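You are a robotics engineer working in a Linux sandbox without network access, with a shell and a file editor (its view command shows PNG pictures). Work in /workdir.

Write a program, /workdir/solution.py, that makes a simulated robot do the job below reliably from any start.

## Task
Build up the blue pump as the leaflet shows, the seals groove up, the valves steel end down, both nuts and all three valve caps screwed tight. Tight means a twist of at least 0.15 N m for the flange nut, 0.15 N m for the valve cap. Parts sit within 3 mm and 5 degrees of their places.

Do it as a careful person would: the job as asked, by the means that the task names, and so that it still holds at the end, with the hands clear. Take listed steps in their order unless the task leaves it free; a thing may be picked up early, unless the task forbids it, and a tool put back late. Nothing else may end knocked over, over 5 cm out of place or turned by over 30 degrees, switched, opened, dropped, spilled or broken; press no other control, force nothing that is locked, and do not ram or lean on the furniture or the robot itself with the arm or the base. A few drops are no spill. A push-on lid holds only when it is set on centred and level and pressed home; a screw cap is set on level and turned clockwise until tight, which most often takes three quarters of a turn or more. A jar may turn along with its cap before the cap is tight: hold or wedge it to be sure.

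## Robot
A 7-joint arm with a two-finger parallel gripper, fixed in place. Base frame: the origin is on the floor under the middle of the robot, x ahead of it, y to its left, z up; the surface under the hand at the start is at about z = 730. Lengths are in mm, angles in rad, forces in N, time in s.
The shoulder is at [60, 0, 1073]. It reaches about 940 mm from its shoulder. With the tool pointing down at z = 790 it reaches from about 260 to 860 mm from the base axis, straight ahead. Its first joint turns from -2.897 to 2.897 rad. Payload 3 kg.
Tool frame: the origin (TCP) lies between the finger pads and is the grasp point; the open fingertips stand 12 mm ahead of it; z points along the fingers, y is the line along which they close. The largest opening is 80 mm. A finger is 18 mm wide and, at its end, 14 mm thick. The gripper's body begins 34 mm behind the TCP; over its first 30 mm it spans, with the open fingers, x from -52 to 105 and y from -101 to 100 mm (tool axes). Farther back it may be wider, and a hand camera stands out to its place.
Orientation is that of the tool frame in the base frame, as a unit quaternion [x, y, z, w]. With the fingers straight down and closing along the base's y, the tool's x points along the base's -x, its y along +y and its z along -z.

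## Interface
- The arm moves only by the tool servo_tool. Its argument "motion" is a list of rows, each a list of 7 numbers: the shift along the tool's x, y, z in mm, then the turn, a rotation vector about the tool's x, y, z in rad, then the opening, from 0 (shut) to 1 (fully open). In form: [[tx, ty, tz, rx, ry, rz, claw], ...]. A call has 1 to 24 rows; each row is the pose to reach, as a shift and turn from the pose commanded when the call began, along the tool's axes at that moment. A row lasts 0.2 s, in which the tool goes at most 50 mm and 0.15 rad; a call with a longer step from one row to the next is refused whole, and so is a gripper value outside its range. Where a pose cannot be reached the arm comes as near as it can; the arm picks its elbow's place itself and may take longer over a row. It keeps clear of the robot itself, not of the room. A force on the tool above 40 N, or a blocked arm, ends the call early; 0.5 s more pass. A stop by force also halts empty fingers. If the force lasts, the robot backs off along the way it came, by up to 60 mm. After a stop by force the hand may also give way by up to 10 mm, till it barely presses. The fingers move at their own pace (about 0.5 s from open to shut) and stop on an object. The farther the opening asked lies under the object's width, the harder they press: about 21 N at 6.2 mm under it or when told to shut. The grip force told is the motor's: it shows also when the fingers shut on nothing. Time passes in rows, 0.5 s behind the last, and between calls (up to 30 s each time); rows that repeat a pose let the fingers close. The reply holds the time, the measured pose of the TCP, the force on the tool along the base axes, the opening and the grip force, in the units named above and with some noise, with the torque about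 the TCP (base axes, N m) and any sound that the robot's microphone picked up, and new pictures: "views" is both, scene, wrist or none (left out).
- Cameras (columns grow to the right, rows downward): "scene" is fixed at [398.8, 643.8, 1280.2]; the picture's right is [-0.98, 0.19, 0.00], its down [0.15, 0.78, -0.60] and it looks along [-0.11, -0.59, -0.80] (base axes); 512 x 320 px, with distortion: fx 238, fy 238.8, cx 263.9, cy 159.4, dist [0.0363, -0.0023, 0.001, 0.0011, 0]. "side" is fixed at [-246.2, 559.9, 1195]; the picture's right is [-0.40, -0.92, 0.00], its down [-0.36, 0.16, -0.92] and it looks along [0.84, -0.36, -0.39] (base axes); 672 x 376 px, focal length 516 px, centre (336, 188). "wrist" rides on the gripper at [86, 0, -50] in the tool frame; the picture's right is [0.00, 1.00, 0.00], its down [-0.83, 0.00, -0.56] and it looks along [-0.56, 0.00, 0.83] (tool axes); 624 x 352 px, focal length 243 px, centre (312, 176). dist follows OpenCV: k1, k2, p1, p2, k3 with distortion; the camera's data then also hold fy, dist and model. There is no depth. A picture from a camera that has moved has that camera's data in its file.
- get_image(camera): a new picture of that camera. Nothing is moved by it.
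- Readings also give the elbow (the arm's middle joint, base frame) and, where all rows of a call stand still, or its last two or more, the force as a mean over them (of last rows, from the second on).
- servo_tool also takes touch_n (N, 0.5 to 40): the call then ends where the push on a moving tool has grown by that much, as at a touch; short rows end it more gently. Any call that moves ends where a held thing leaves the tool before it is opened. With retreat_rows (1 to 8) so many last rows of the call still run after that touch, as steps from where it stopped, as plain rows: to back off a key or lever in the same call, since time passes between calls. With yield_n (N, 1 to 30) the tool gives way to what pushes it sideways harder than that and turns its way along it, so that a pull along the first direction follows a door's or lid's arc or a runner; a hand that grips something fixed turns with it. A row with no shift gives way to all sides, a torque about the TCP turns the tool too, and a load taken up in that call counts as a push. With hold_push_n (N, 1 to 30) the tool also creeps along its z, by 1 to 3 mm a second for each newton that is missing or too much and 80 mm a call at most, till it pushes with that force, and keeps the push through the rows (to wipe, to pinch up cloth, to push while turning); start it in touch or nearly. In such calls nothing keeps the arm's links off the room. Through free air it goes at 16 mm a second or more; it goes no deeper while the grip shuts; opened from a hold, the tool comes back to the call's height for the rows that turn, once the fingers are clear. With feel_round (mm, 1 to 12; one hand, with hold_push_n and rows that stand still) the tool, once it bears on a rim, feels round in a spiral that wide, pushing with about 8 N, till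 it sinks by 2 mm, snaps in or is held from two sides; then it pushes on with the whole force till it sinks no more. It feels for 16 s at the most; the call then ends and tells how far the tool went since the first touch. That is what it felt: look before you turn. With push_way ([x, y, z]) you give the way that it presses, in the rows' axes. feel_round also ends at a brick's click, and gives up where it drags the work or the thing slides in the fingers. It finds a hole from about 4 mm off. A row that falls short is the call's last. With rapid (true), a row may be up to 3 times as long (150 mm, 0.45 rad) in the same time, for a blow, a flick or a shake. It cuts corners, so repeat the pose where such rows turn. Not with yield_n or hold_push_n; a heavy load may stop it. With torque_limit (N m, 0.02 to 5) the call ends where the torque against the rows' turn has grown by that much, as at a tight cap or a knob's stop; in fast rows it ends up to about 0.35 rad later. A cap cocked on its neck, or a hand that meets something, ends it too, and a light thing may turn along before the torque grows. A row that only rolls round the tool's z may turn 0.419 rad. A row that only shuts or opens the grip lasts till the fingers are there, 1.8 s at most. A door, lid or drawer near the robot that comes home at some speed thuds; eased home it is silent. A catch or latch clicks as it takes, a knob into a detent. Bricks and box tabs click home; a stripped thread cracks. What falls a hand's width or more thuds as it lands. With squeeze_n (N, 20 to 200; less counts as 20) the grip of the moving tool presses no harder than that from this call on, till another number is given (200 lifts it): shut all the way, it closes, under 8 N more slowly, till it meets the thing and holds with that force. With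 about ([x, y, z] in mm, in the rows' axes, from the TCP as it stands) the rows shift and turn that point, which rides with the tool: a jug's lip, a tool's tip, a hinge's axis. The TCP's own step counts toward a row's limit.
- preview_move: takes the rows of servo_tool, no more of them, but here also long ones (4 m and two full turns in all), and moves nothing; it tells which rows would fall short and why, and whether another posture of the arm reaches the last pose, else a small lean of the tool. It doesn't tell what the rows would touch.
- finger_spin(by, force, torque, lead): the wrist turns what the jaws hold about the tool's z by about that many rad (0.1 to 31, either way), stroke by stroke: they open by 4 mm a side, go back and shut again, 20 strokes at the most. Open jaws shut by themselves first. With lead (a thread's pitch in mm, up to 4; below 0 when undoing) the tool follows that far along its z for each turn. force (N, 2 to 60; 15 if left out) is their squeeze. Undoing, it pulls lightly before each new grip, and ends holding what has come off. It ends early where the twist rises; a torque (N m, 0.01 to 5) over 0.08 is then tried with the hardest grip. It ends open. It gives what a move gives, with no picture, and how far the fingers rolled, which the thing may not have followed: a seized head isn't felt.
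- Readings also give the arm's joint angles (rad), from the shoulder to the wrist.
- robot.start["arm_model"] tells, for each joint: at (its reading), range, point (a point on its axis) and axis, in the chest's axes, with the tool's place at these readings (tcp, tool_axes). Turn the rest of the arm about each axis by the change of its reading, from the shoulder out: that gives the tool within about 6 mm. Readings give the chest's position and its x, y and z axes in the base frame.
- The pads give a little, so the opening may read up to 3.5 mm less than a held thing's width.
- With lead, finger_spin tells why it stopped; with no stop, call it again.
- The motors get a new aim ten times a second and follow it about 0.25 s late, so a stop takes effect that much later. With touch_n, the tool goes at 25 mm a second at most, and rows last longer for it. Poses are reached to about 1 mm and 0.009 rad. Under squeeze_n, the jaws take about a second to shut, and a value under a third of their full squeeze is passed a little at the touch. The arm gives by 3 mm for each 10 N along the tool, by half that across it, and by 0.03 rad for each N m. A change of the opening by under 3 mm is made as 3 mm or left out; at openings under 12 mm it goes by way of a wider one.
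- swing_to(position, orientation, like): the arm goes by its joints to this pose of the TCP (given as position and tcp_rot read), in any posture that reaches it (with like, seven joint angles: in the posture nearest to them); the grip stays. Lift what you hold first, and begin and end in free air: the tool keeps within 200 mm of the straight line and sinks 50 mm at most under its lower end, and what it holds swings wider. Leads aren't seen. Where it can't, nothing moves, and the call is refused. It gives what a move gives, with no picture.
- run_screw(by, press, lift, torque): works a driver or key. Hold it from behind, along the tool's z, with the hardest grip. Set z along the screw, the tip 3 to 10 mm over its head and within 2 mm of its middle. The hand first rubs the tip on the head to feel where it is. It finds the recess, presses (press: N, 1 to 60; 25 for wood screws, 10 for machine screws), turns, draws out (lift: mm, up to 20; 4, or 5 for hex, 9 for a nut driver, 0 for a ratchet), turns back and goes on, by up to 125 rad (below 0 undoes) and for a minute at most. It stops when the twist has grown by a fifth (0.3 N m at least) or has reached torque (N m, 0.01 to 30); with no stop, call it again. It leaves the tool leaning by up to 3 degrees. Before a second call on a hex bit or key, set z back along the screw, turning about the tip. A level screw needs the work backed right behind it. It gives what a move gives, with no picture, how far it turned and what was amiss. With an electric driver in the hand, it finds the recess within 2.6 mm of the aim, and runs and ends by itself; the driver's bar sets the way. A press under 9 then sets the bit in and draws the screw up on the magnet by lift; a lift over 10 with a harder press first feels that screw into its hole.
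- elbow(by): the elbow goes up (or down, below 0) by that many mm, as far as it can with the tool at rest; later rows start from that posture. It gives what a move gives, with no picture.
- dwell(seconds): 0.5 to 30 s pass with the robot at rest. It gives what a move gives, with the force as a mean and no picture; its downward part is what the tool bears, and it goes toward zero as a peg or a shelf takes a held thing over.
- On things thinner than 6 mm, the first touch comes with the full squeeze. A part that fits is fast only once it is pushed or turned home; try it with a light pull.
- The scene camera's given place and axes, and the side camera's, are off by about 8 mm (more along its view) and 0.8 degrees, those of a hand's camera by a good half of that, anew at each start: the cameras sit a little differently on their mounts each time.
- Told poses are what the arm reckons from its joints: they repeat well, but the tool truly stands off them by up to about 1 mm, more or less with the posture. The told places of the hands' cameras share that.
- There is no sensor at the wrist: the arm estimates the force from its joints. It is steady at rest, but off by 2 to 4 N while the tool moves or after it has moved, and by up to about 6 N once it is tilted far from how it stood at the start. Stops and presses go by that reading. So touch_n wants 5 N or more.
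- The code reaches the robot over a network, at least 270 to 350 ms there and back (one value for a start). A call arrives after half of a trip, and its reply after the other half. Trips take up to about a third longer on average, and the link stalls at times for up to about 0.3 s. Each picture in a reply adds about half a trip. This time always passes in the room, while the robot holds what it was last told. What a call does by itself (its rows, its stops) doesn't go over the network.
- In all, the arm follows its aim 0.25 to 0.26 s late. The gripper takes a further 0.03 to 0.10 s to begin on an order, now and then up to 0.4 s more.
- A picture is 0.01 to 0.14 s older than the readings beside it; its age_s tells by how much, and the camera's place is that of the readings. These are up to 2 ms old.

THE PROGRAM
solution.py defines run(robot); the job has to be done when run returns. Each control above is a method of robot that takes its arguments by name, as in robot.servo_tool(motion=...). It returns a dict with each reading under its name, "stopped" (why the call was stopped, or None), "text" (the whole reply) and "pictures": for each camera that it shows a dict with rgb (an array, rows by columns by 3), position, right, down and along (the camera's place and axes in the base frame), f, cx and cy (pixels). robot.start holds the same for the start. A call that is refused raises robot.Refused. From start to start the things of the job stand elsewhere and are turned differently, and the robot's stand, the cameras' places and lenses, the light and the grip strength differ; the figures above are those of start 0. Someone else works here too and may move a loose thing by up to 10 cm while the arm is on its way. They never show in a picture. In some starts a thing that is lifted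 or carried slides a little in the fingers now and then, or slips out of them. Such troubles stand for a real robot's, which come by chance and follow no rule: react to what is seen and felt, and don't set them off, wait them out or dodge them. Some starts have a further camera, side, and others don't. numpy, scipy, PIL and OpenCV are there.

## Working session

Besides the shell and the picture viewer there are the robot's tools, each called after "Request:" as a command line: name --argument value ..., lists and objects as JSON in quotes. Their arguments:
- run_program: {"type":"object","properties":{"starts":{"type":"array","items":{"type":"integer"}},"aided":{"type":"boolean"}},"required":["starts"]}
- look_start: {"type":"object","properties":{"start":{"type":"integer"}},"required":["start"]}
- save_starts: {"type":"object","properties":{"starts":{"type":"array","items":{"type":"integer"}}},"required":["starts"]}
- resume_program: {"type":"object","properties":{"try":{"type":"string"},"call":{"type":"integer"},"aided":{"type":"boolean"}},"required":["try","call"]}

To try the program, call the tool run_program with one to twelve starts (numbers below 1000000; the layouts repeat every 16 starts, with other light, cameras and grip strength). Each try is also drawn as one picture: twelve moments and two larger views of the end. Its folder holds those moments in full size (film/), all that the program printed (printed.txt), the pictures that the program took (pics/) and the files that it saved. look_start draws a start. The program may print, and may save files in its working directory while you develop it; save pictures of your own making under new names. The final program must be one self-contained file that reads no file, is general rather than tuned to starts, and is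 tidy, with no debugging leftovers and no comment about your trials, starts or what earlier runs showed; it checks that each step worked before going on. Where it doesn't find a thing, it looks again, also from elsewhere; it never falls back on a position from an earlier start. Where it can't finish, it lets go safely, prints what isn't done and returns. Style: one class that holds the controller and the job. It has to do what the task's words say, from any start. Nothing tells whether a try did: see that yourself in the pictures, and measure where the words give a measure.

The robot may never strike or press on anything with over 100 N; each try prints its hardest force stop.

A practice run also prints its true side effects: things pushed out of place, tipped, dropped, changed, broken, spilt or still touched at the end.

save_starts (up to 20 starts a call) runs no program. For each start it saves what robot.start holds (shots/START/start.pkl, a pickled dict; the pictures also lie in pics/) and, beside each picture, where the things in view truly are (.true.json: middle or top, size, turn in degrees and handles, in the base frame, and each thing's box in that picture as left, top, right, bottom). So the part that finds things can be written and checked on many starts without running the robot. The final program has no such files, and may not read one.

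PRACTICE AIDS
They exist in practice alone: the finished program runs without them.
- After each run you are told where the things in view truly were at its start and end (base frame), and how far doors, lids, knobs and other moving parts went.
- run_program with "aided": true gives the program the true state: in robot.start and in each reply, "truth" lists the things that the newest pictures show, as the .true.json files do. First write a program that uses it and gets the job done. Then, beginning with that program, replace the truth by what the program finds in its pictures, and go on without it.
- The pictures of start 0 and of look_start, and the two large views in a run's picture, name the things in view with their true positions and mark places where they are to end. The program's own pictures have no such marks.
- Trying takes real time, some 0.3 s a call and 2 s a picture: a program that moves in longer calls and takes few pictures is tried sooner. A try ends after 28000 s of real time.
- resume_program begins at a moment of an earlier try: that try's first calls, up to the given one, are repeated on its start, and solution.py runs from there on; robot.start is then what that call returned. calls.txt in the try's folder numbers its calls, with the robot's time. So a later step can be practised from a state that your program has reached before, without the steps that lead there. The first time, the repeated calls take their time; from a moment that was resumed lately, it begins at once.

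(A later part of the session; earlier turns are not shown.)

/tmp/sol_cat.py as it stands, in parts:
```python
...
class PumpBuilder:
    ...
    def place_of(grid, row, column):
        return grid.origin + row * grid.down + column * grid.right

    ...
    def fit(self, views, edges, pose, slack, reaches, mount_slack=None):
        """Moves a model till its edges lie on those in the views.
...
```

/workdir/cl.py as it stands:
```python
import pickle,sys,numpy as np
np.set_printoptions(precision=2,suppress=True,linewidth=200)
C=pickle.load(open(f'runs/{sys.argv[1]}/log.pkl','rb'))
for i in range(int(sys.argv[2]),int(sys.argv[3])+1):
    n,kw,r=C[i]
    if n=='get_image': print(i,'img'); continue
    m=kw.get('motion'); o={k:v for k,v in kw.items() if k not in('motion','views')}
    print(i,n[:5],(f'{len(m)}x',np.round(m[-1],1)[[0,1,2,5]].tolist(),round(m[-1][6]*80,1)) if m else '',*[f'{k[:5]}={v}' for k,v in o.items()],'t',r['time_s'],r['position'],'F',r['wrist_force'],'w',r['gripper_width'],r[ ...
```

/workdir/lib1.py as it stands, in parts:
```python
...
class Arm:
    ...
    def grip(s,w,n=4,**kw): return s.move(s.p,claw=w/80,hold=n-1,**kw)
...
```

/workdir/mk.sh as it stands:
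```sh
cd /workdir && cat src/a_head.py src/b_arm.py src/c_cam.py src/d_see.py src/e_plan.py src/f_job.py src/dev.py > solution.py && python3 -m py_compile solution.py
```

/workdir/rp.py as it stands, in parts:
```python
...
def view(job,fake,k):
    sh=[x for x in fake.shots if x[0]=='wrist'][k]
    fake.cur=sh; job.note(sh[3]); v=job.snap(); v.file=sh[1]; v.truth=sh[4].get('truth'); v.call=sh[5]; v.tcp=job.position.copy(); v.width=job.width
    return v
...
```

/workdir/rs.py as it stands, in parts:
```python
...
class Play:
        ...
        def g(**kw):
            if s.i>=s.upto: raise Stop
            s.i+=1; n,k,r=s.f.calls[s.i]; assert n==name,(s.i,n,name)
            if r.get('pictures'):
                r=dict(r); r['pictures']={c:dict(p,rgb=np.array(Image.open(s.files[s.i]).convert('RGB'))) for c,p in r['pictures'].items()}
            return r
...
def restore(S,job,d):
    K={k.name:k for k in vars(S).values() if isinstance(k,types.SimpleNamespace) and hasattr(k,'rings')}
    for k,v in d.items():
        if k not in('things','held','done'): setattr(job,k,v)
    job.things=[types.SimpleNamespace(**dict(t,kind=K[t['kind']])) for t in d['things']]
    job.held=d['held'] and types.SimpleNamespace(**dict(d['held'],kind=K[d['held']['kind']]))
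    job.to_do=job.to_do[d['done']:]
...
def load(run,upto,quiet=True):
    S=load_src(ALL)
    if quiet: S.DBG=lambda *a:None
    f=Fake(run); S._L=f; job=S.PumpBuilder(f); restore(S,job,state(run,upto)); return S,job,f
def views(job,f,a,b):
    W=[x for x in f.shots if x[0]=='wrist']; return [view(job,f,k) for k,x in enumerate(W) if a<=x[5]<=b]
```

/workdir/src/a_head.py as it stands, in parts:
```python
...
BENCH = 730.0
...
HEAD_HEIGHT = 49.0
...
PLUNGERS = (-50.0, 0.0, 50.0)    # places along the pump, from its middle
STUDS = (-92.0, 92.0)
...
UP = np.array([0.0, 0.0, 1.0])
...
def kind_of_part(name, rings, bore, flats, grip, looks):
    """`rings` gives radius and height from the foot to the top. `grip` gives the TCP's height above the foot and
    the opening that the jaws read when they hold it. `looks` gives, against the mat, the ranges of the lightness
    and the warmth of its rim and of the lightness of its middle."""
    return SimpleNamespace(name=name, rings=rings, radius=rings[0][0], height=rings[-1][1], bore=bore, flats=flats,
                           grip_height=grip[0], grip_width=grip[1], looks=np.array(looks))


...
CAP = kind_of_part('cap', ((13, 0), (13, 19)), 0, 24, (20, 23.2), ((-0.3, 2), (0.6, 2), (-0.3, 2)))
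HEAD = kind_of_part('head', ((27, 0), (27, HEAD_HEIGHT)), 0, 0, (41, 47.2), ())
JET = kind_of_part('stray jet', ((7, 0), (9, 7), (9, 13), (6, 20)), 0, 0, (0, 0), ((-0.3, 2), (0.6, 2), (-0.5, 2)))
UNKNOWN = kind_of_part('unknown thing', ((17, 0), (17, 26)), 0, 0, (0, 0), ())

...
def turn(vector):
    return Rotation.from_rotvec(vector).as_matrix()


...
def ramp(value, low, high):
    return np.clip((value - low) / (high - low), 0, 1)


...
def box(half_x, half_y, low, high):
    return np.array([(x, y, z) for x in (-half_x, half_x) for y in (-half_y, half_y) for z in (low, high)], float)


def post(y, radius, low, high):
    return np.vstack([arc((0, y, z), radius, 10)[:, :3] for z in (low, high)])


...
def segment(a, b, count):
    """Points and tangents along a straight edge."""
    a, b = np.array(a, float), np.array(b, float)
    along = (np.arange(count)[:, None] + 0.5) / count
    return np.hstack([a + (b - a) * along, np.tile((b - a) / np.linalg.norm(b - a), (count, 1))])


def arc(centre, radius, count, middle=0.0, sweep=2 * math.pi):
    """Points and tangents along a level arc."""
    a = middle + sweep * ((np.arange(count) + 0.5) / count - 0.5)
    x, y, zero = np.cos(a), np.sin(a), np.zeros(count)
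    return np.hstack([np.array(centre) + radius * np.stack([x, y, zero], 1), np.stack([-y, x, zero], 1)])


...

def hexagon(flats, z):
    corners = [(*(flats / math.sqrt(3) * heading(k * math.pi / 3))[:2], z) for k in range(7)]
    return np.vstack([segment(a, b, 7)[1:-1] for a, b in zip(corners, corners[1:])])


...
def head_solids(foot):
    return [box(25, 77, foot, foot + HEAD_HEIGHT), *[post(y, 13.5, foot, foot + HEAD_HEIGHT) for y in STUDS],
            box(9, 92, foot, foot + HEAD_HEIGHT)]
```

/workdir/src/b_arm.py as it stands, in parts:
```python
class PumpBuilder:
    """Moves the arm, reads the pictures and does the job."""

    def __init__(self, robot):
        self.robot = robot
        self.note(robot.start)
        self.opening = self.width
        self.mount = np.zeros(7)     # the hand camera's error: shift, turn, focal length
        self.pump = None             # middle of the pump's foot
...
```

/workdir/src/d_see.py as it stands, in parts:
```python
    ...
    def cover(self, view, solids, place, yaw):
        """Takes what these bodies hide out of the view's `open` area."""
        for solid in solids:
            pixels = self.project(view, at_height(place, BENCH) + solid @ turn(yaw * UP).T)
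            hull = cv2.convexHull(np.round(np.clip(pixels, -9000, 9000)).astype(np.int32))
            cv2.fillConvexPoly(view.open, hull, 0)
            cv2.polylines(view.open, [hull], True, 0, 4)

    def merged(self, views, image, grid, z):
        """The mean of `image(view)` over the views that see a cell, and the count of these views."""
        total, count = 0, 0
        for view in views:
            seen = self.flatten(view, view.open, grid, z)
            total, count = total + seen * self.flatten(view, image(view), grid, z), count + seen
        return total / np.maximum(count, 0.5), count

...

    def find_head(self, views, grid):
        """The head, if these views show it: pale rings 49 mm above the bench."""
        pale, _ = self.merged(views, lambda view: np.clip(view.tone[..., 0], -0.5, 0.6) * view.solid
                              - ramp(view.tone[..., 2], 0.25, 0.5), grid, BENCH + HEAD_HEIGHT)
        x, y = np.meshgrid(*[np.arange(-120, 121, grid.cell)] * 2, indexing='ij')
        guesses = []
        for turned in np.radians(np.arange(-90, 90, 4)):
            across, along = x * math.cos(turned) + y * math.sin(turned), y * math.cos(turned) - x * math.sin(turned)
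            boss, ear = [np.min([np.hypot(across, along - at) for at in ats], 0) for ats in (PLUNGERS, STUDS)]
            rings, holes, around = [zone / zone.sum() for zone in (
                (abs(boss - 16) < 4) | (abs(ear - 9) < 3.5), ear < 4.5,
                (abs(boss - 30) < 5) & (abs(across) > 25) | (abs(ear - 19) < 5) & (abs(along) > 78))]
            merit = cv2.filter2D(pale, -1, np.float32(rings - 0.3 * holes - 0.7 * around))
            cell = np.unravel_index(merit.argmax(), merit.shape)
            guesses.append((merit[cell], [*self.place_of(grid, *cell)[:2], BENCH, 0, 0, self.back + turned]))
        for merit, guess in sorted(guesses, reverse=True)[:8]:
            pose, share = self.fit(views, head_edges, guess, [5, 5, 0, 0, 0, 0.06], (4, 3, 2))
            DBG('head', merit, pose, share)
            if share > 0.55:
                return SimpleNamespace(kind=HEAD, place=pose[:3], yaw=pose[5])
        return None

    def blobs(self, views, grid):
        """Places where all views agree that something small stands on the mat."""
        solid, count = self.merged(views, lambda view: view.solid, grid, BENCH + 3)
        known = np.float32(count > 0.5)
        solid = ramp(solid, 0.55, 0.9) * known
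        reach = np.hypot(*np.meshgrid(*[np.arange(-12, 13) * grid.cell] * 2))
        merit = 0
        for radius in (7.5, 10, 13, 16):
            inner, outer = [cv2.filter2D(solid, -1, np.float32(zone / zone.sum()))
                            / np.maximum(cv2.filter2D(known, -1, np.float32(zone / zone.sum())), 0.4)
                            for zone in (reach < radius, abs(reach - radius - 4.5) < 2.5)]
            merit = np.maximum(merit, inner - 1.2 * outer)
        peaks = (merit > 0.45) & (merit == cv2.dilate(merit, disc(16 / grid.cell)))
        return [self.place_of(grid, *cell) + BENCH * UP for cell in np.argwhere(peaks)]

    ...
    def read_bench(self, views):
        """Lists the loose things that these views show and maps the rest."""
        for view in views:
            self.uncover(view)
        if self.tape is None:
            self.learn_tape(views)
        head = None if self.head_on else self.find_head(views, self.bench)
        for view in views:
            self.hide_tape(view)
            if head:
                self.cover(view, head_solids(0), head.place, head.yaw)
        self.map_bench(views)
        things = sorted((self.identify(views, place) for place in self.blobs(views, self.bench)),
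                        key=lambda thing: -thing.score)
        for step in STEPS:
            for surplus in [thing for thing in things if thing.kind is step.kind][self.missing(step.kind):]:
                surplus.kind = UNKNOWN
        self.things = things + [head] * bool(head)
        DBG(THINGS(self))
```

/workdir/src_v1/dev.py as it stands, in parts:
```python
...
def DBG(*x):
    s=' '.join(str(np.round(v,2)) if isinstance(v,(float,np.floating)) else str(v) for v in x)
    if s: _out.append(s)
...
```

Request:
resume_program --try "027_start31" --call 472 --aided true

```text
start 31: the program ran to its end; ended at 818 s after 80 calls; force stops 0; side effects: none; picture: runs/038_start31/film.png
truly, at the start (base frame, mm): alloy pump head middle [421.0, 313.0, 755.0], turned 130.0 degrees; hollow dowel middle [514.0, 299.0, 736.0], turned -142.0 degrees; hollow dowel middle [529.0, 511.0, 736.0], turned 84.0 degrees; seal retainer middle [393.0, 664.0, 735.0], turned 101.0 degrees; cup seal middle [326.0, 445.0, 734.0], turned 34.0 degrees; cage valve middle [580.0, 170.0, 742.0], turned -64.0 degrees; seal retainer middle [581.0, 460.0, 735.0], turned -118.0 degrees; cup seal middle [308.0, 334.0, 734.0], turned -60.0 degrees; cage valve middle [605.0, 202.0, 742.0], turned -13.0 degrees; seal retainer middle [423.0, 517.0, 735.0], turned -89.0 degrees; cup seal middle [271.0, 482.0, 734.0], turned -174.0 degrees; cage valve middle [554.0, 224.0, 742.0], turned 36.0 degrees; flange nut middle [472.0, 564.0, 737.0], turned 138.0 degrees; flange nut middle [727.0, 223.0, 737.0], turned 66.0 degrees; valve cap middle [419.0, 205.0, 739.0], turned -23.0 degrees; valve cap middle [507.0, 189.0, 739.0], turned -76.0 degrees
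truly, at the end (base frame, mm): alloy pump head middle [382.0, 313.0, 755.0], turned 135.0 degrees; hollow dowel middle [476.0, 436.0, 800.0], turned -54.0 degrees; hollow dowel middle [606.0, 306.0, 800.0], turned -171.0 degrees; seal retainer middle [541.0, 371.0, 799.0], turned 111.0 degrees; cup seal middle [541.0, 371.0, 808.0], turned 69.0 degrees; cage valve middle [580.0, 170.0, 742.0], turned -64.0 degrees; seal retainer middle [506.0, 407.0, 799.0], turned -47.0 degrees; cup seal middle [506.0, 407.0, 808.0], turned 26.0 degrees; cage valve middle [605.0, 202.0, 742.0], turned -13.0 degrees; seal retainer middle [577.0, 336.0, 799.0], turned -39.0 degrees; cup seal middle [576.0, 336.0, 808.0], turned -154.0 degrees; cage valve middle [554.0, 224.0, 742.0], turned 36.0 degrees; flange nut middle [472.0, 564.0, 737.0], turned 138.0 degrees; flange nut middle [727.0, 223.0, 737.0], turned 66.0 degrees; valve cap middle [417.0, 188.0, 739.0], turned -46.0 degrees; valve cap middle [507.0, 189.0, 739.0], turned -76.0 degrees
```

```bash
cd /workdir && grep -v tilted runs/038_start31/out.txt | cut -c1-220
```

```text
shut 8 [366.1 293.4 776.2] w 49.5 24.2 [([365.0, 292.0, 753.0], 143.0, 86)]
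z axis . d 0.43
rolled [-0.2  0.1 -6.1] [0.983, 0.389, -0.199, 2.342, 0.091, 0.864, -1.656] 14 [358.9 288.4 792.8] w 48.8 23.4 [([351.0, 281.0, 771.0], 135.0, 64)]
   lower 3.34 True [ 0.5  0.4 -6.2]
   lower 3.44 True [ 0.6  0.2 -6.5]
down [ 0.6  0.2 -6.5] [-0.13 -0.47  1.44] 17 [358.6 287.8 781.9] w 48.8 23.0 [([351.0, 281.0, 760.0], 135.0, 64)]
0 [-1.  -0.8 -0.3] 19 [369.3 299.  785.7] w 57.1 0.0 [([346.0, 278.0, 756.0], 137.0, 84)]
1 [-1.1 -1.2 -1.4] 21 [378.4 308.6 791.1] w 65.3 0.0 [([346.0, 278.0, 756.0], 137.0, 84)]
2 [-1.2 -1.  -0.6] 23 [389.1 319.  793.7] w 71.3 0.0 [([346.0, 278.0, 756.0], 137.0, 84)]
3 [-1.  -2.7  0.3] 25 [398.9 328.8 795.2] w 79.9 0.0 [([346.0, 278.0, 756.0], 137.0, 84)]
end 27 [398.8 327.8 900.5] w 79.9 0.1 [([346.0, 278.0, 756.0], 137.0, 84)]
shut 37 [346.5 278.2 776.5] w 49.5 23.9 [([345.0, 277.0, 756.0], 137.0, 85)]
z axis . d 0.55
rolled [ 0.6 -0.2 -5.7] [0.983, 0.471, -0.206, 2.211, 0.094, 1.051, -1.655] 43 [363.8 292.9 792.4] w 48.8 23.0 [([354.0, 285.0, 773.0], 136.0, 57)]
   lower 2.75 True [-0.2  0.  -6.4]
   lower 1.75 True [-0.7 -0.9 -5.1]
down [-0.7 -0.9 -5.1] [ 0.53  0.15 -0.25] 46 [364.  293.2 780.4] w 48.8 23.1 [([354.0, 285.0, 761.0], 135.0, 57)]
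0 [-0.7 -1.2 -2.1] 48 [372.6 302.3 784.1] w 56.4 0.1 [([358.0, 292.0, 753.0], 141.0, 85)]
1 [-0.4 -1.5 -1.2] 50 [381.5 311.1 788.7] w 65.3 0.2 [([358.0, 292.0, 753.0], 141.0, 85)]
2 [-1.5 -1.4 -1.1] 52 [391.  320.8 792.6] w 71.6 0.1 [([358.0, 292.0, 753.0], 141.0, 85)]
3 [-1.8  0.  -0.8] 54 [398.7 329.5 794.2] w 77.5 0.0 [([358.0, 292.0, 753.0], 141.0, 85)]
end 56 [399.3 329.5 900. ] w 77.5 0.1 [([358.0, 292.0, 753.0], 141.0, 85)]
shut 61 [358.3 291.9 775.9] w 49.5 24.5 [([357.0, 291.0, 753.0], 141.0, 86)]
z axis . d 0.64
rolled [-0.5  0.4 -5.2] [0.988, 0.557, -0.215, 2.084, 0.099, 1.222, -1.672] 67 [367.5 297.2 791.5] w 48.8 23.3 [([356.0, 286.0, 773.0], 135.0, 49)]
   lower 3.24 True [ 0.2 -0.2 -4.3]
   lower 3.24 True [ 0.4 -0.2 -3.5]
down [ 0.4 -0.2 -3.5] [0.15 0.24 1.24] 70 [367.6 297.3 780.6] w 48.8 23.0 [([356.0, 286.0, 762.0], 135.0, 49)]
0 [-1.6 -1.2  1.5] 72 [375.7 305.2 783. ] w 58.4 1.0 [([359.0, 289.0, 762.0], 135.0, 42)]
1 [-0.5 -0.3 -1.3] 74 [384.3 313.9 785.9] w 65.3 0.0 [([382.0, 313.0, 755.0], 135.0, 0)]
2 [-1.4  0.  -1.3] 76 [391.5 321.2 788.8] w 71.3 0.0 [([382.0, 313.0, 755.0], 135.0, 0)]
3 [-2.  -0.3 -0.9] 78 [399.  328.5 793.4] w 79.9 0.1 [([382.0, 313.0, 755.0], 135.0, 0)]
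end 80 [399.2 328.9 900.4] w 79.9 0.1 [([382.0, 313.0, 755.0], 135.0, 0)]
wall 150.91 cpu 0.73
```

```bash
cd /workdir && python3 - <<'E'
import pickle,numpy as np
s=pickle.load(open('shots/0/start.pkl','rb'))
m=s['arm_model']
for j in m['joints'] if 'joints' in m else m: print(j)
E
cat t17.py; python3 cl.py 037_start31 1 6 j | cut -c1-220
```

```text
at
range
point
axis
slides
tcp
tool_axes
from t15 import *
import time
ims=[]
for s in M:
    job=mk(s); odd=[]; t=time.time()
    im=cv2.cvtColor((255*np.sqrt(np.clip(job.height_map()/300,0,1))).astype(np.uint8),cv2.COLOR_GRAY2RGB)
    while job.to_do:
        k=job.to_do[0][0].kind
        for n in range(5):
            x,g=job.next_pick(k)
            if not g:
                odd.append((k.name,None)); xs=[x for x in job.things if x.kind is k]
                if xs: x=xs[0]; job.things=[y for y in job.things if y is not x]; r,c=job.cell_of(job.bench,x.place); cv2.circle(im,(int(c),int(r)),11,(255,0,0),2)
                break
            job.things=[y for y in job.things if y is not x]; r,c=job.cell_of(job.bench,x.place)
            if g.lean.any() or g.worth<6 or x.kind is not k: odd.append((x.kind.name+'*'*(x.kind is not k),g.worth,*g.lean[:2].round(2).tolist(),round(g.position[2])))
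            r2,c2=job.cell_of(job.bench,x.place-50*S.heading(g.yaw)); cv2.line(im,(int(c),int(r)),(int(c2),int(r2)),(255,255,0) if g.lean.any() else (0,255,0))
            if x.kind is k and not g.lean.any(): break
            pose,th=job.free_spot(types.SimpleNamespace(kind=x.kind,height=g.position[2]-730,grip=g,turned=x.yaw-g.yaw)); job.things.append(th)
            r2,c2=job.cell_of(job.bench,th.place); cv2.arrowedLine(im,(int(c),int(r)),(int(c2),int(r2)),(0,160,255),1,tipLength=.1)
        else: odd.append('LOOP')
        if k is S.HEAD: job.head_on=True
        job.to_do.pop(0)
    ims.append(im[::-1,::-1])
    print(s,round(time.time()-t),str(odd).replace("'",'').replace(', ',' '),flush=True)
Image.fromarray(np.vstack([np.hstack(ims[i:i+4]) for i in (0,4,8,12)])).save('v/m.png')
1 servo ('3x', [0.0, 0.0, -73.7, 0.0], 36.0) t 710.0 [398.6, 327.1, 900.2] F [-0.6, 0.8, -0.6] w 36.0 0.1 [ 0.97  0.07 -0.2   2.49  0.02  0.58 -1.61] 
2 img
3 servo ('16x', [-18.4, 91.9, 21.9, -1.7], 36.0) t 716.8 [320.7, 275.3, 878.4] F [0.6, 0.8, -1.4] w 36.0 0.1 [-1.05  0.35  1.52  2.77 -1.94  0.14 -1.76] 
4 servo ('20x', [-42.3, -0.0, 86.3, 0.0], 36.0) touch=8 t 721.7 [320.5, 275.4, 782.4] F [-2.1, 1.1, 0.2] w 36.0 0.0 [-0.69  0.79  1.06  2.68 -2.33  0.48 -1.64] 
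5 servo ('5x', [-10.5, 0.1, 21.6, 0.0], 36.0) touch=8 t 723.6 [320.9, 274.6, 758.3] F [-1.8, -0.5, 1.1] w 36.0 0.0 [-0.64  0.87  0.99  2.64 -2.4   0.52 -1.62] 
6 img
```

```bash
cd /workdir && python3 - <<'E'
import pickle,numpy as np
s=pickle.load(open('shots/0/start.pkl','rb'))
print(s['arm_model']['range'])
E
cat t15.py mkmaps.py | head -70; python3 t17.py
```

```text
[[-2.86234, 2.86234], [-1.72788, 1.72788], [-2.86234, 2.86234], [0.10472, 3.03687], [-2.86234, 2.86234], [-0.57596, 3.12414], [-3.64774, 2.07694]]
from rp import *
S=load_src(['a_head.py','b_arm.py','c_cam.py','d_see.py','e_plan.py','f_job.py']); S.DBG=lambda *a:None
M=pickle.load(open('v/maps.pkl','rb'))
K={k.name:k for k in (S.DOWEL,S.RETAINER,S.SEAL,S.HEAD,S.NUT,S.VALVE,S.CAP,S.JET,S.UNKNOWN)}
def mk(s):
    m=M[s]; job=S.PumpBuilder(Fake(m['run'])); job.set_pump(m['pose']); job.bench=job.grid(job.pump,350,440,2.0); job.fixed=m['fixed']; job.bare=m['bare']
    job.things=[types.SimpleNamespace(kind=K[n],place=p,yaw=y,score=sc) for n,p,y,sc in m['things']]
    return job
if __name__=='__main__':
  for s,k in ((2,S.RETAINER),(10,S.NUT)):
    job=mk(s)
    if k is S.NUT: job.head_on=True; job.things=[t for t in job.things if t.kind not in (S.DOWEL,S.RETAINER,S.SEAL,S.HEAD)]
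    else: job.things=[t for t in job.things if t.kind is not S.DOWEL]
    for th in job.things:
        if th.kind is k and not job.plan_grip(th):
            print(s,th.place,'bearing',S.bearing(th.place),'back',job.back,'r',np.hypot(*(th.place-S.SHOULDER)[:2]))
            room=job.grown(job.height_map([th]),2); op=k.grip_width+13; pts=S.hand_points(op); res=[]
            for roll in np.arange(-.4,.41,.08):
              for pitch in np.arange(-.8,.81,.1):
                lean=np.array([roll,pitch,0]); h=max(k.grip_height,1.5-(pts@S.tool_axes(0,lean).T)[:,2].min())
                for yaw in np.radians(np.arange(0,360,5)):
                    ax=S.tool_axes(yaw,lean); p=th.place+h*S.UP
                    if S.in_reach(p,ax) and job.clears(room,p,ax,pts): res.append((round(abs(roll)*4+abs(pitch),2),round(roll,2),round(pitch,1),round(job.unwrap(yaw,p)-S.bearing(p),2),round(h,1)))
            print(len(res),[tuple(map(float,r)) for r in sorted(res)[:14]])
from rp import *
S=load_src(['a_head.py','b_arm.py','c_cam.py','d_see.py','e_plan.py']); S.DBG=lambda *a:None
D=pickle.load(open('v/ds.pkl','rb')); M={}
for s in list(D):
    d=D.pop(s)
    job=S.PumpBuilder(Fake(d['run'])); job.set_pump(d['pose']); job.mount=d['mount']
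    V=d['views'][1:7]+d['views'][15:]
    job.learn_mat(V[:6]); job.bench=job.grid(job.pump,350,440,2.0)
    job.read_bench(V)
    M[s]=dict(pose=d['pose'],fixed=job.fixed,bare=job.bare,things=[(t.kind.name,t.place,t.yaw,getattr(t,'score',2)) for t in job.things],run=d['run'],truth=d['truth'])
    NM={'flange nut':'nut','valve cap':'cap'}
    e=[]
    for x in d['truth']:
        if x['name'] in NM:
            th=min(job.things,key=lambda t:np.hypot(*(t.place-x['centre'])[:2])); e.append(round((np.degrees(th.yaw)-x['yaw']+30)%60-30))
    print(s,'hex yaw err',e,'min score',round(min(t.score for t in job.things if t.kind.grip_width and t.kind is not S.HEAD),2))
pickle.dump(M,open('v/maps.pkl','wb'))
0 1 [(seal 11.5 0.0 0.2 745)]
1 3 [(head 12 -0.26 0.0 771) (nut 11.5 0.0 -0.2 747) (nut 8.5 0.0 0.4 747) (cap 10 0.0 0.1 750)]
2 4 [(retainer 8.5 0.0 0.6 746) (retainer 6 0.0 0.5 746) (head 8.5 -0.09 0.0 771) (nut 6 0.0 0.1 747) (nut 11.5 0.0 -0.4 747)]
3 2 [(dowel 11.5 0.0 0.5 746) (seal 11.5 0.0 -0.3 746)]
4 2 [(head 0 -0.17 0.0 777)]
5 2 [(seal 11.5 0.0 -0.2 745) (head 10 -0.26 0.0 771)]
6 2 [(retainer 12 0.0 0.2 745) (seal 12 0.0 -0.2 745) (cap 11.5 0.0 -0.1 750)]
7 2 [(valve 11.5 0.0 -0.2 757)]
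8 3 [(dowel 11.5 0.0 0.2 745) (seal 10 0.0 0.1 744) (seal 10 0.0 0.3 746) (cap 6 0.0 -0.2 750)]
9 6 [(head* 12 0 0 771) (retainer 6 -0.08 -0.2 748) (cap 11.5 -0.16 -0.4 751)]
10 3 [(retainer 11.5 0.0 0.2 745) (retainer 10 0.0 -0.2 745) (head 10 -0.26 0.0 771) (nut 10 0.24 -0.1 751)]
11 2 [(nut 11.5 0.0 -0.1 747) (cap 11.5 0.0 -0.4 750)]
12 6 [(head* 12 0 0 771) (retainer 6 0.0 -0.2 745) (nut 12 0.0 -0.2 747) (cap 11.5 0.0 -0.3 750)]
13 8 [(head* 10 0 0 771) (dowel 6 0.0 0.5 749) (nut 11.5 0.0 -0.1 747)]
14 2 [(nut 12 0.16 -0.3 750) (cap 10 0.0 -0.4 750)]
15 10 [(dowel 11.5 0.0 0.3 746) (head* 10 0 0 771) (dowel 6 0.0 -0.2 745) (retainer 11.5 0.0 0.4 746)]
```

View /workdir/v/m.png

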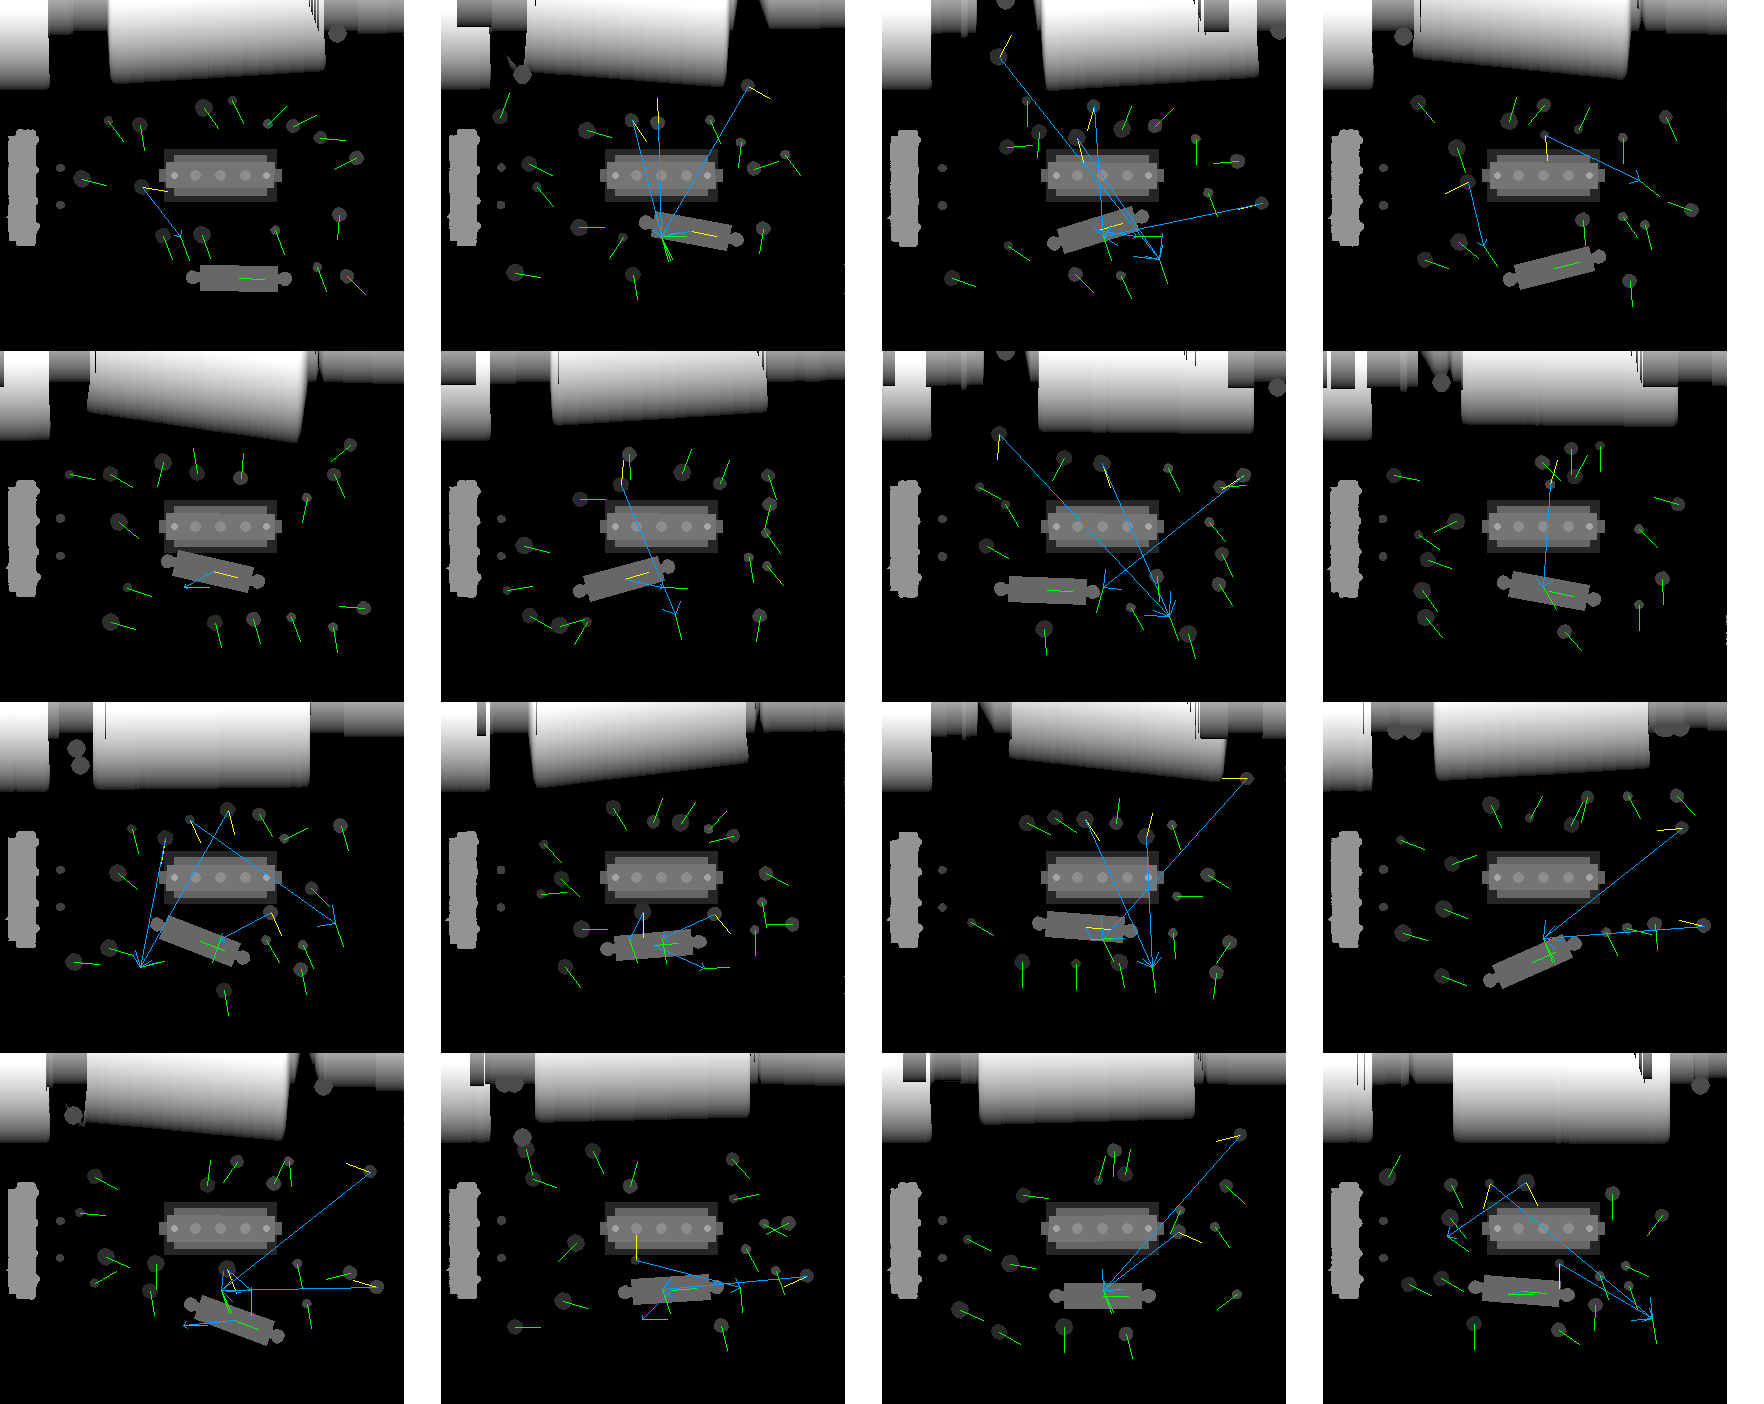

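```bash
cd /workdir && rm -rf src_v2 && cp -r src src_v2 && python3 - <<'E'
import re
def sub(f,a,b,n=1):
    s=open('src/'+f).read(); assert s.count(a)>=1,(f,a); open('src/'+f,'w').write(s.replace(a,b) if n==0 else s.replace(a,b,n))
sub('a_head.py',"""HEAD = kind_of_part('head', ((27, 0), (27, HEAD_HEIGHT)), 0, 0, (41, 47.2), ())
""","""HEAD = kind_of_part('head', ((27, 0), (27, HEAD_HEIGHT)), 0, 0, (41, 47.2), ())
LYING_HEAD = kind_of_part('head', HEAD.rings, 0, 0, (47, 49.3), ())
""")
sub('a_head.py',"""                           grip_height=grip[0], grip_width=grip[1], looks=np.array(looks))""",
"""                           grip_height=grip[0], grip_width=grip[1], looks=np.array(looks), big=name == 'head')""")
sub('a_head.py',"""def hexagon(""",'''def lying_edges(eye):
    """Edges of the head on its side, its top toward x."""
    rims = [arc((0, y, z), radius, 9, math.pi, 2.2) for z in (0, HEAD_HEIGHT)
            for places, radius in ((PLUNGERS, 20), (STUDS, 12.5)) for y in places]
    webs = [segment((x, side * y, 2), (x, side * y, 30), 5) for side in (-1, 1)
            for x, y in ((-9, 17.9), (-9, 32.1), (-9, 67.9), (-9, 83.3), (0, 104.5))]
    tube = [segment((-20, -60, z), (-20, 60, z), 24) for z in (33, 43)]
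    edges, tipped = np.vstack(rims + webs + tube), turn([0, math.radians(85), 0])
    return np.hstack([(edges[:, :3] - HEAD_HEIGHT / 2 * UP) @ tipped.T + 23 * UP, edges[:, 3:] @ tipped.T])


def upright_pattern(across, along):
    """Weights that answer to the pale rings on top of the head."""
    boss, ear = [np.min([np.hypot(across, along - at) for at in places], 0) for places in (PLUNGERS, STUDS)]
    rings, holes, around = [zone / zone.sum() for zone in (
        (abs(boss - 16) < 4) | (abs(ear - 9) < 3.5), ear < 4.5,
        (abs(boss - 30) < 5) & (abs(across) > 25) | (abs(ear - 19) < 5) & (abs(along) > 78))]
    return rings - 0.3 * holes - 0.7 * around


def lying_pattern(across, along):
    """Weights that answer to the outline of the head on its side."""
    body, sides, ends = [zone / zone.sum() for zone in (
        (abs(across) < 22) & (abs(along) < 102), (abs(abs(across) - 33) < 6) & (abs(along) < 102),
        (abs(across) < 22) & (abs(abs(along) - 112) < 6))]
    return body - 0.5 * sides - 0.3 * ends


def hexagon(''')
sub('a_head.py',"""class PumpBuilder:""",'''def solids_of(kind):
    """Convex bodies that make up a loose thing."""
    if kind.big:
        return head_solids(0) if kind is HEAD else [box(26, 106, 0, HEAD_HEIGHT)]
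    return [post(0, kind.radius + 1, 0, kind.height)]


class PumpBuilder:''')
s=open('src/d_see.py').read()
a=s.index('    def find_head('); b=s.index('    def blobs(')
s=s[:a]+'''    def placements(self, image, pattern):
        """Poses on the bench at which a pattern matches this map, the best first."""
        x, y = np.meshgrid(*[np.arange(-120, 121, self.bench.cell)] * 2, indexing='ij')
        guesses = []
        for turned in np.radians(np.arange(-90, 90, 4)):
            across, along = x * math.cos(turned) + y * math.sin(turned), y * math.cos(turned) - x * math.sin(turned)
            merit = cv2.filter2D(image, -1, np.float32(pattern(across, along)))
            cell = np.unravel_index(merit.argmax(), merit.shape)
            guesses.append((merit[cell], [*self.place_of(self.bench, *cell)[:2], BENCH, 0, 0, self.back + turned]))
        DBG('head merits', [round(float(g[0]), 2) for g in sorted(guesses, reverse=True)[:8]])
        return [np.array(pose) for _, pose in sorted(guesses, reverse=True)[:8]]

    def find_head(self, views):
        """The head, if these views show it standing or lying on the bench."""
        pale, _ = self.merged(views, lambda view: np.clip(view.tone[..., 0], -0.5, 0.6) * view.solid
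                              - ramp(view.tone[..., 2], 0.25, 0.5), self.bench, BENCH + HEAD_HEIGHT)
        for guess in self.placements(pale, upright_pattern):
            pose, share = self.fit(views, head_edges, guess, [5, 5, 0, 0, 0, 0.06], (4, 3, 2))
            DBG('head', pose, share)
            if share > 0.55:
                return SimpleNamespace(kind=HEAD, place=pose[:3], yaw=pose[5])
        solid, _ = self.merged(views, lambda view: 2 * view.solid - 1, self.bench, BENCH + 28)
        for guess in self.placements(solid, lying_pattern):
            fits = [self.fit(views, lying_edges, guess + [0, 0, 0, 0, 0, flip], [5, 5, 0, 0, 0, 0.06], (6, 4, 3, 2))
                    for flip in (0, math.pi)]
            pose, share = max(fits, key=lambda fit: fit[1])
            DBG('head lying', guess, pose, [round(float(fit[1]), 2) for fit in fits])
            if share > 0.5:
                return SimpleNamespace(kind=LYING_HEAD, place=pose[:3], yaw=pose[5])
        return None

'''+s[b:]
s=s.replace("self.find_head(views, self.bench)","self.find_head(views)").replace("self.cover(view, head_solids(0), head.place, head.yaw)","self.cover(view, solids_of(head.kind), head.place, head.yaw)")
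open('src/d_see.py','w').write(s)
E
cat > t24.py <<'E'
from rs import *
import time
run=sys.argv[1]; S,job,f=load('runs/'+run,int(sys.argv[2]),False)
W=[x[5] for x in f.shots if x[0]=='wrist' and x[5]>int(sys.argv[2])]
for k in range(0,min(len(W),12*int(sys.argv[3])),12):
    V=views(job,f,W[k],W[min(k+11,len(W)-1)]); t=time.time(); job.read_bench(V)
    T=V[3].truth; T=T['things'] if isinstance(T,dict) else T
    print(W[k],[(x['centre'],x['yaw']) for x in T if 'head' in x['name']],[(t.kind.name,t.place[:2].round(),round(np.degrees(t.yaw))) for t in job.things if t.kind.big or not t.kind.grip_width],time.time()-t)
E
sed -i "s/    K={k.name:k for k in vars(S).values() if isinstance(k,types.SimpleNamespace) and hasattr(k,'rings')}/    K={k.name:k for k in list(vars(S).values())[::-1] if isinstance(k,types.SimpleNamespace) and hasattr(k,'rings')}/" rs.py
python3 t24.py 026_start31 479 3 | grep -v '^head \['
```

```text
head 0.39 [184.534 637.568 730.      0.      0.      1.032] 0.233
head 0.39 [184.824 638.466 730.      0.      0.      0.539] 0.224
head 0.377 [188.646 640.792 730.      0.      0.      1.112] 0.234
head 0.377 [187.752 641.12  730.      0.      0.      0.481] 0.24
head 0.365 [207.828 662.472 730.      0.      0.      1.187] 0.224
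head 0.365 [208.11  661.917 730.      0.      0.      0.412] 0.24
head 0.365 [188.491 641.484 730.      0.      0.      0.966] 0.234
head 0.365 [188.877 642.976 730.      0.      0.      0.613] 0.238

482 [([432.0, 359.0, 753.0], 135.0)] [('stray jet', array([271., 557.]), 0), ('stray jet', array([324., 610.]), 0), ('unknown thing', array([636., 309.]), 0), ('unknown thing', array([516., 845.]), 0), ('unknown thing', array([583., 824.]), 0)] 1.888559341430664
head 0.399 [187.775 626.369 730.      0.      0.      0.966] 0.271
head 0.397 [237.967 683.233 730.      0.      0.      0.812] 0.284
head 0.397 [238.073 681.367 730.      0.      0.      0.624] 0.244
head 0.396 [232.196 678.098 730.      0.      0.      0.746] 0.259
head 0.392 [240.676 688.953 730.      0.      0.      0.908] 0.284
head 0.392 [230.225 675.481 730.      0.      0.      0.668] 0.248
head 0.388 [190.274 633.683 730.      0.      0.      1.026] 0.233
head 0.385 [239.033 678.14  730.      0.      0.      0.55 ] 0.276

509 [([432.0, 359.0, 753.0], 135.0)] [('stray jet', array([272., 556.]), 0), ('stray jet', array([324., 608.]), 0), ('unknown thing', array([517., 297.]), 0), ('unknown thing', array([944., 361.]), 0)] 2.0174484252929688
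head 0.412 [190.054 643.257 730.      0.      0.      0.836] 0.249
head 0.412 [190.199 643.643 730.      0.      0.      0.75 ] 0.242
head 0.403 [230.782 684.646 730.      0.      0.      0.899] 0.281
head 0.403 [231.237 684.776 730.      0.      0.      0.705] 0.291
head 0.394 [232.342 686.378 730.      0.      0.      0.97 ] 0.242
head 0.394 [233.566 685.615 730.      0.      0.      0.618] 0.222
head 0.38 [211.379 666.035 730.      0.      0.      1.384] 0.213
head 0.38 [210.928 665.802 730.      0.      0.      0.189] 0.237

536 [([432.0, 359.0, 753.0], 135.0)] [('stray jet', array([271., 557.]), 0), ('stray jet', array([323., 609.]), 0), ('unknown thing', array([517., 297.]), 0), ('unknown thing', array([636., 306.]), 0), ('unknown thing', array([562., 805.]), 0)] 1.9214577674865723Traceback (most recent call last):
  File "<stdin>", line 39, in <module>
  File "<stdin>", line 3, in sub
AssertionError: ('a_head.py', 'class PumpBuilder:')
```

```bash
cd /workdir && head -12 src/b_arm.py && python3 - <<'E'
open('src/a_head.py','a').write('''

def solids_of(kind):
    """Convex bodies that make up a loose thing."""
    if kind.big:
        return head_solids(0) if kind is HEAD else [box(26, 106, 0, HEAD_HEIGHT)]
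    return [post(0, kind.radius + 1, 0, kind.height)]
''')
s=open('src/d_see.py').read()
a=s.index('    def find_head('); b=s.index('    def blobs(')
s=s[:a]+'''    def placements(self, image, pattern):
        """Poses on the bench at which a pattern matches this map, the best first."""
        x, y = np.meshgrid(*[np.arange(-120, 121, self.bench.cell)] * 2, indexing='ij')
        guesses = []
        for turned in np.radians(np.arange(-90, 90, 4)):
            across, along = x * math.cos(turned) + y * math.sin(turned), y * math.cos(turned) - x * math.sin(turned)
            merit = cv2.filter2D(image, -1, np.float32(pattern(across, along)))
            cell = np.unravel_index(merit.argmax(), merit.shape)
            guesses.append((merit[cell], [*self.place_of(self.bench, *cell)[:2], BENCH, 0, 0, self.back + turned]))
        DBG('head merits', [round(float(g[0]), 2) for g in sorted(guesses, reverse=True)[:8]])
        return [np.array(pose) for _, pose in sorted(guesses, reverse=True)[:8]]

    def find_head(self, views):
        """The head, if these views show it standing or lying on the bench."""
        pale, _ = self.merged(views, lambda view: np.clip(view.tone[..., 0], -0.5, 0.6) * view.solid
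                              - ramp(view.tone[..., 2], 0.25, 0.5), self.bench, BENCH + HEAD_HEIGHT)
        for guess in self.placements(pale, upright_pattern):
            pose, share = self.fit(views, head_edges, guess, [5, 5, 0, 0, 0, 0.06], (4, 3, 2))
            DBG('head', pose, share)
            if share > 0.55:
                return SimpleNamespace(kind=HEAD, place=pose[:3], yaw=pose[5])
        solid, _ = self.merged(views, lambda view: 2 * view.solid - 1, self.bench, BENCH + 28)
        for guess in self.placements(solid, lying_pattern):
            fits = [self.fit(views, lying_edges, guess + [0, 0, 0, 0, 0, flip], [5, 5, 0, 0, 0, 0.06], (6, 4, 3, 2))
                    for flip in (0, math.pi)]
            pose, share = max(fits, key=lambda fit: fit[1])
            DBG('head lying', guess, pose, [round(float(fit[1]), 2) for fit in fits])
            if share > 0.5:
                return SimpleNamespace(kind=LYING_HEAD, place=pose[:3], yaw=pose[5])
        return None

'''+s[b:]
s=s.replace("self.find_head(views, self.bench)","self.find_head(views)").replace("self.cover(view, head_solids(0), head.place, head.yaw)","self.cover(view, solids_of(head.kind), head.place, head.yaw)")
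open('src/d_see.py','w').write(s)
E
python3 t24.py 026_start31 479 3 | grep -v '^head \['
```

```text
class PumpBuilder:
    """Moves the arm, reads the pictures and does the job."""

    def __init__(self, robot):
        self.robot = robot
        self.note(robot.start)
        self.opening = self.width
        self.mount = np.zeros(7)     # the hand camera's error: shift, turn, focal length
        self.pump = None             # middle of the pump's foot
        self.back = None             # direction from the bench's front to its back
        self.mat = None              # colour of the mat
        self.bench = None            # grid over the bench, for the three maps that follow
head merits [0.39, 0.39, 0.38, 0.38, 0.37, 0.37, 0.37, 0.37]
head merits [1.46, 1.41, 1.34, 1.23, 1.17, 1.17, 1.12, 1.09]
head lying [430.465 357.735 730.      0.      0.      0.754] [432.908 358.809 730.      0.      0.      0.784] [0.56, 0.3]

482 [([432.0, 359.0, 753.0], 135.0)] [('stray jet', array([271., 557.]), 0), ('stray jet', array([324., 610.]), 0), ('unknown thing', array([636., 309.]), 0), ('unknown thing', array([516., 845.]), 0), ('unknown thing', array([583., 824.]), 0), ('head', array([433., 359.]), 45)] 2.258838176727295
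head merits [0.4, 0.4, 0.4, 0.4, 0.39, 0.39, 0.39, 0.38]
head merits [1.45, 1.41, 1.33, 1.23, 1.17, 1.16, 1.1, 1.1]
head lying [430.465 357.735 730.      0.      0.      0.754] [431.728 359.722 730.      0.      0.      0.786] [0.59, 0.31]

509 [([432.0, 359.0, 753.0], 135.0)] [('stray jet', array([272., 556.]), 0), ('stray jet', array([324., 608.]), 0), ('unknown thing', array([944., 361.]), 0), ('head', array([432., 360.]), 45)] 2.1741671562194824
head merits [0.41, 0.41, 0.4, 0.4, 0.39, 0.39, 0.38, 0.38]
head merits [1.46, 1.42, 1.34, 1.24, 1.18, 1.17, 1.13, 1.09]
head lying [430.465 357.735 730.      0.      0.      0.754] [432.258 359.021 730.      0.      0.      0.784] [0.57, 0.31]

536 [([432.0, 359.0, 753.0], 135.0)] [('stray jet', array([271., 557.]), 0), ('stray jet', array([323., 609.]), 0), ('unknown thing', array([636., 306.]), 0), ('unknown thing', array([562., 805.]), 0), ('head', array([432., 359.]), 45)] 2.1982243061065674
```

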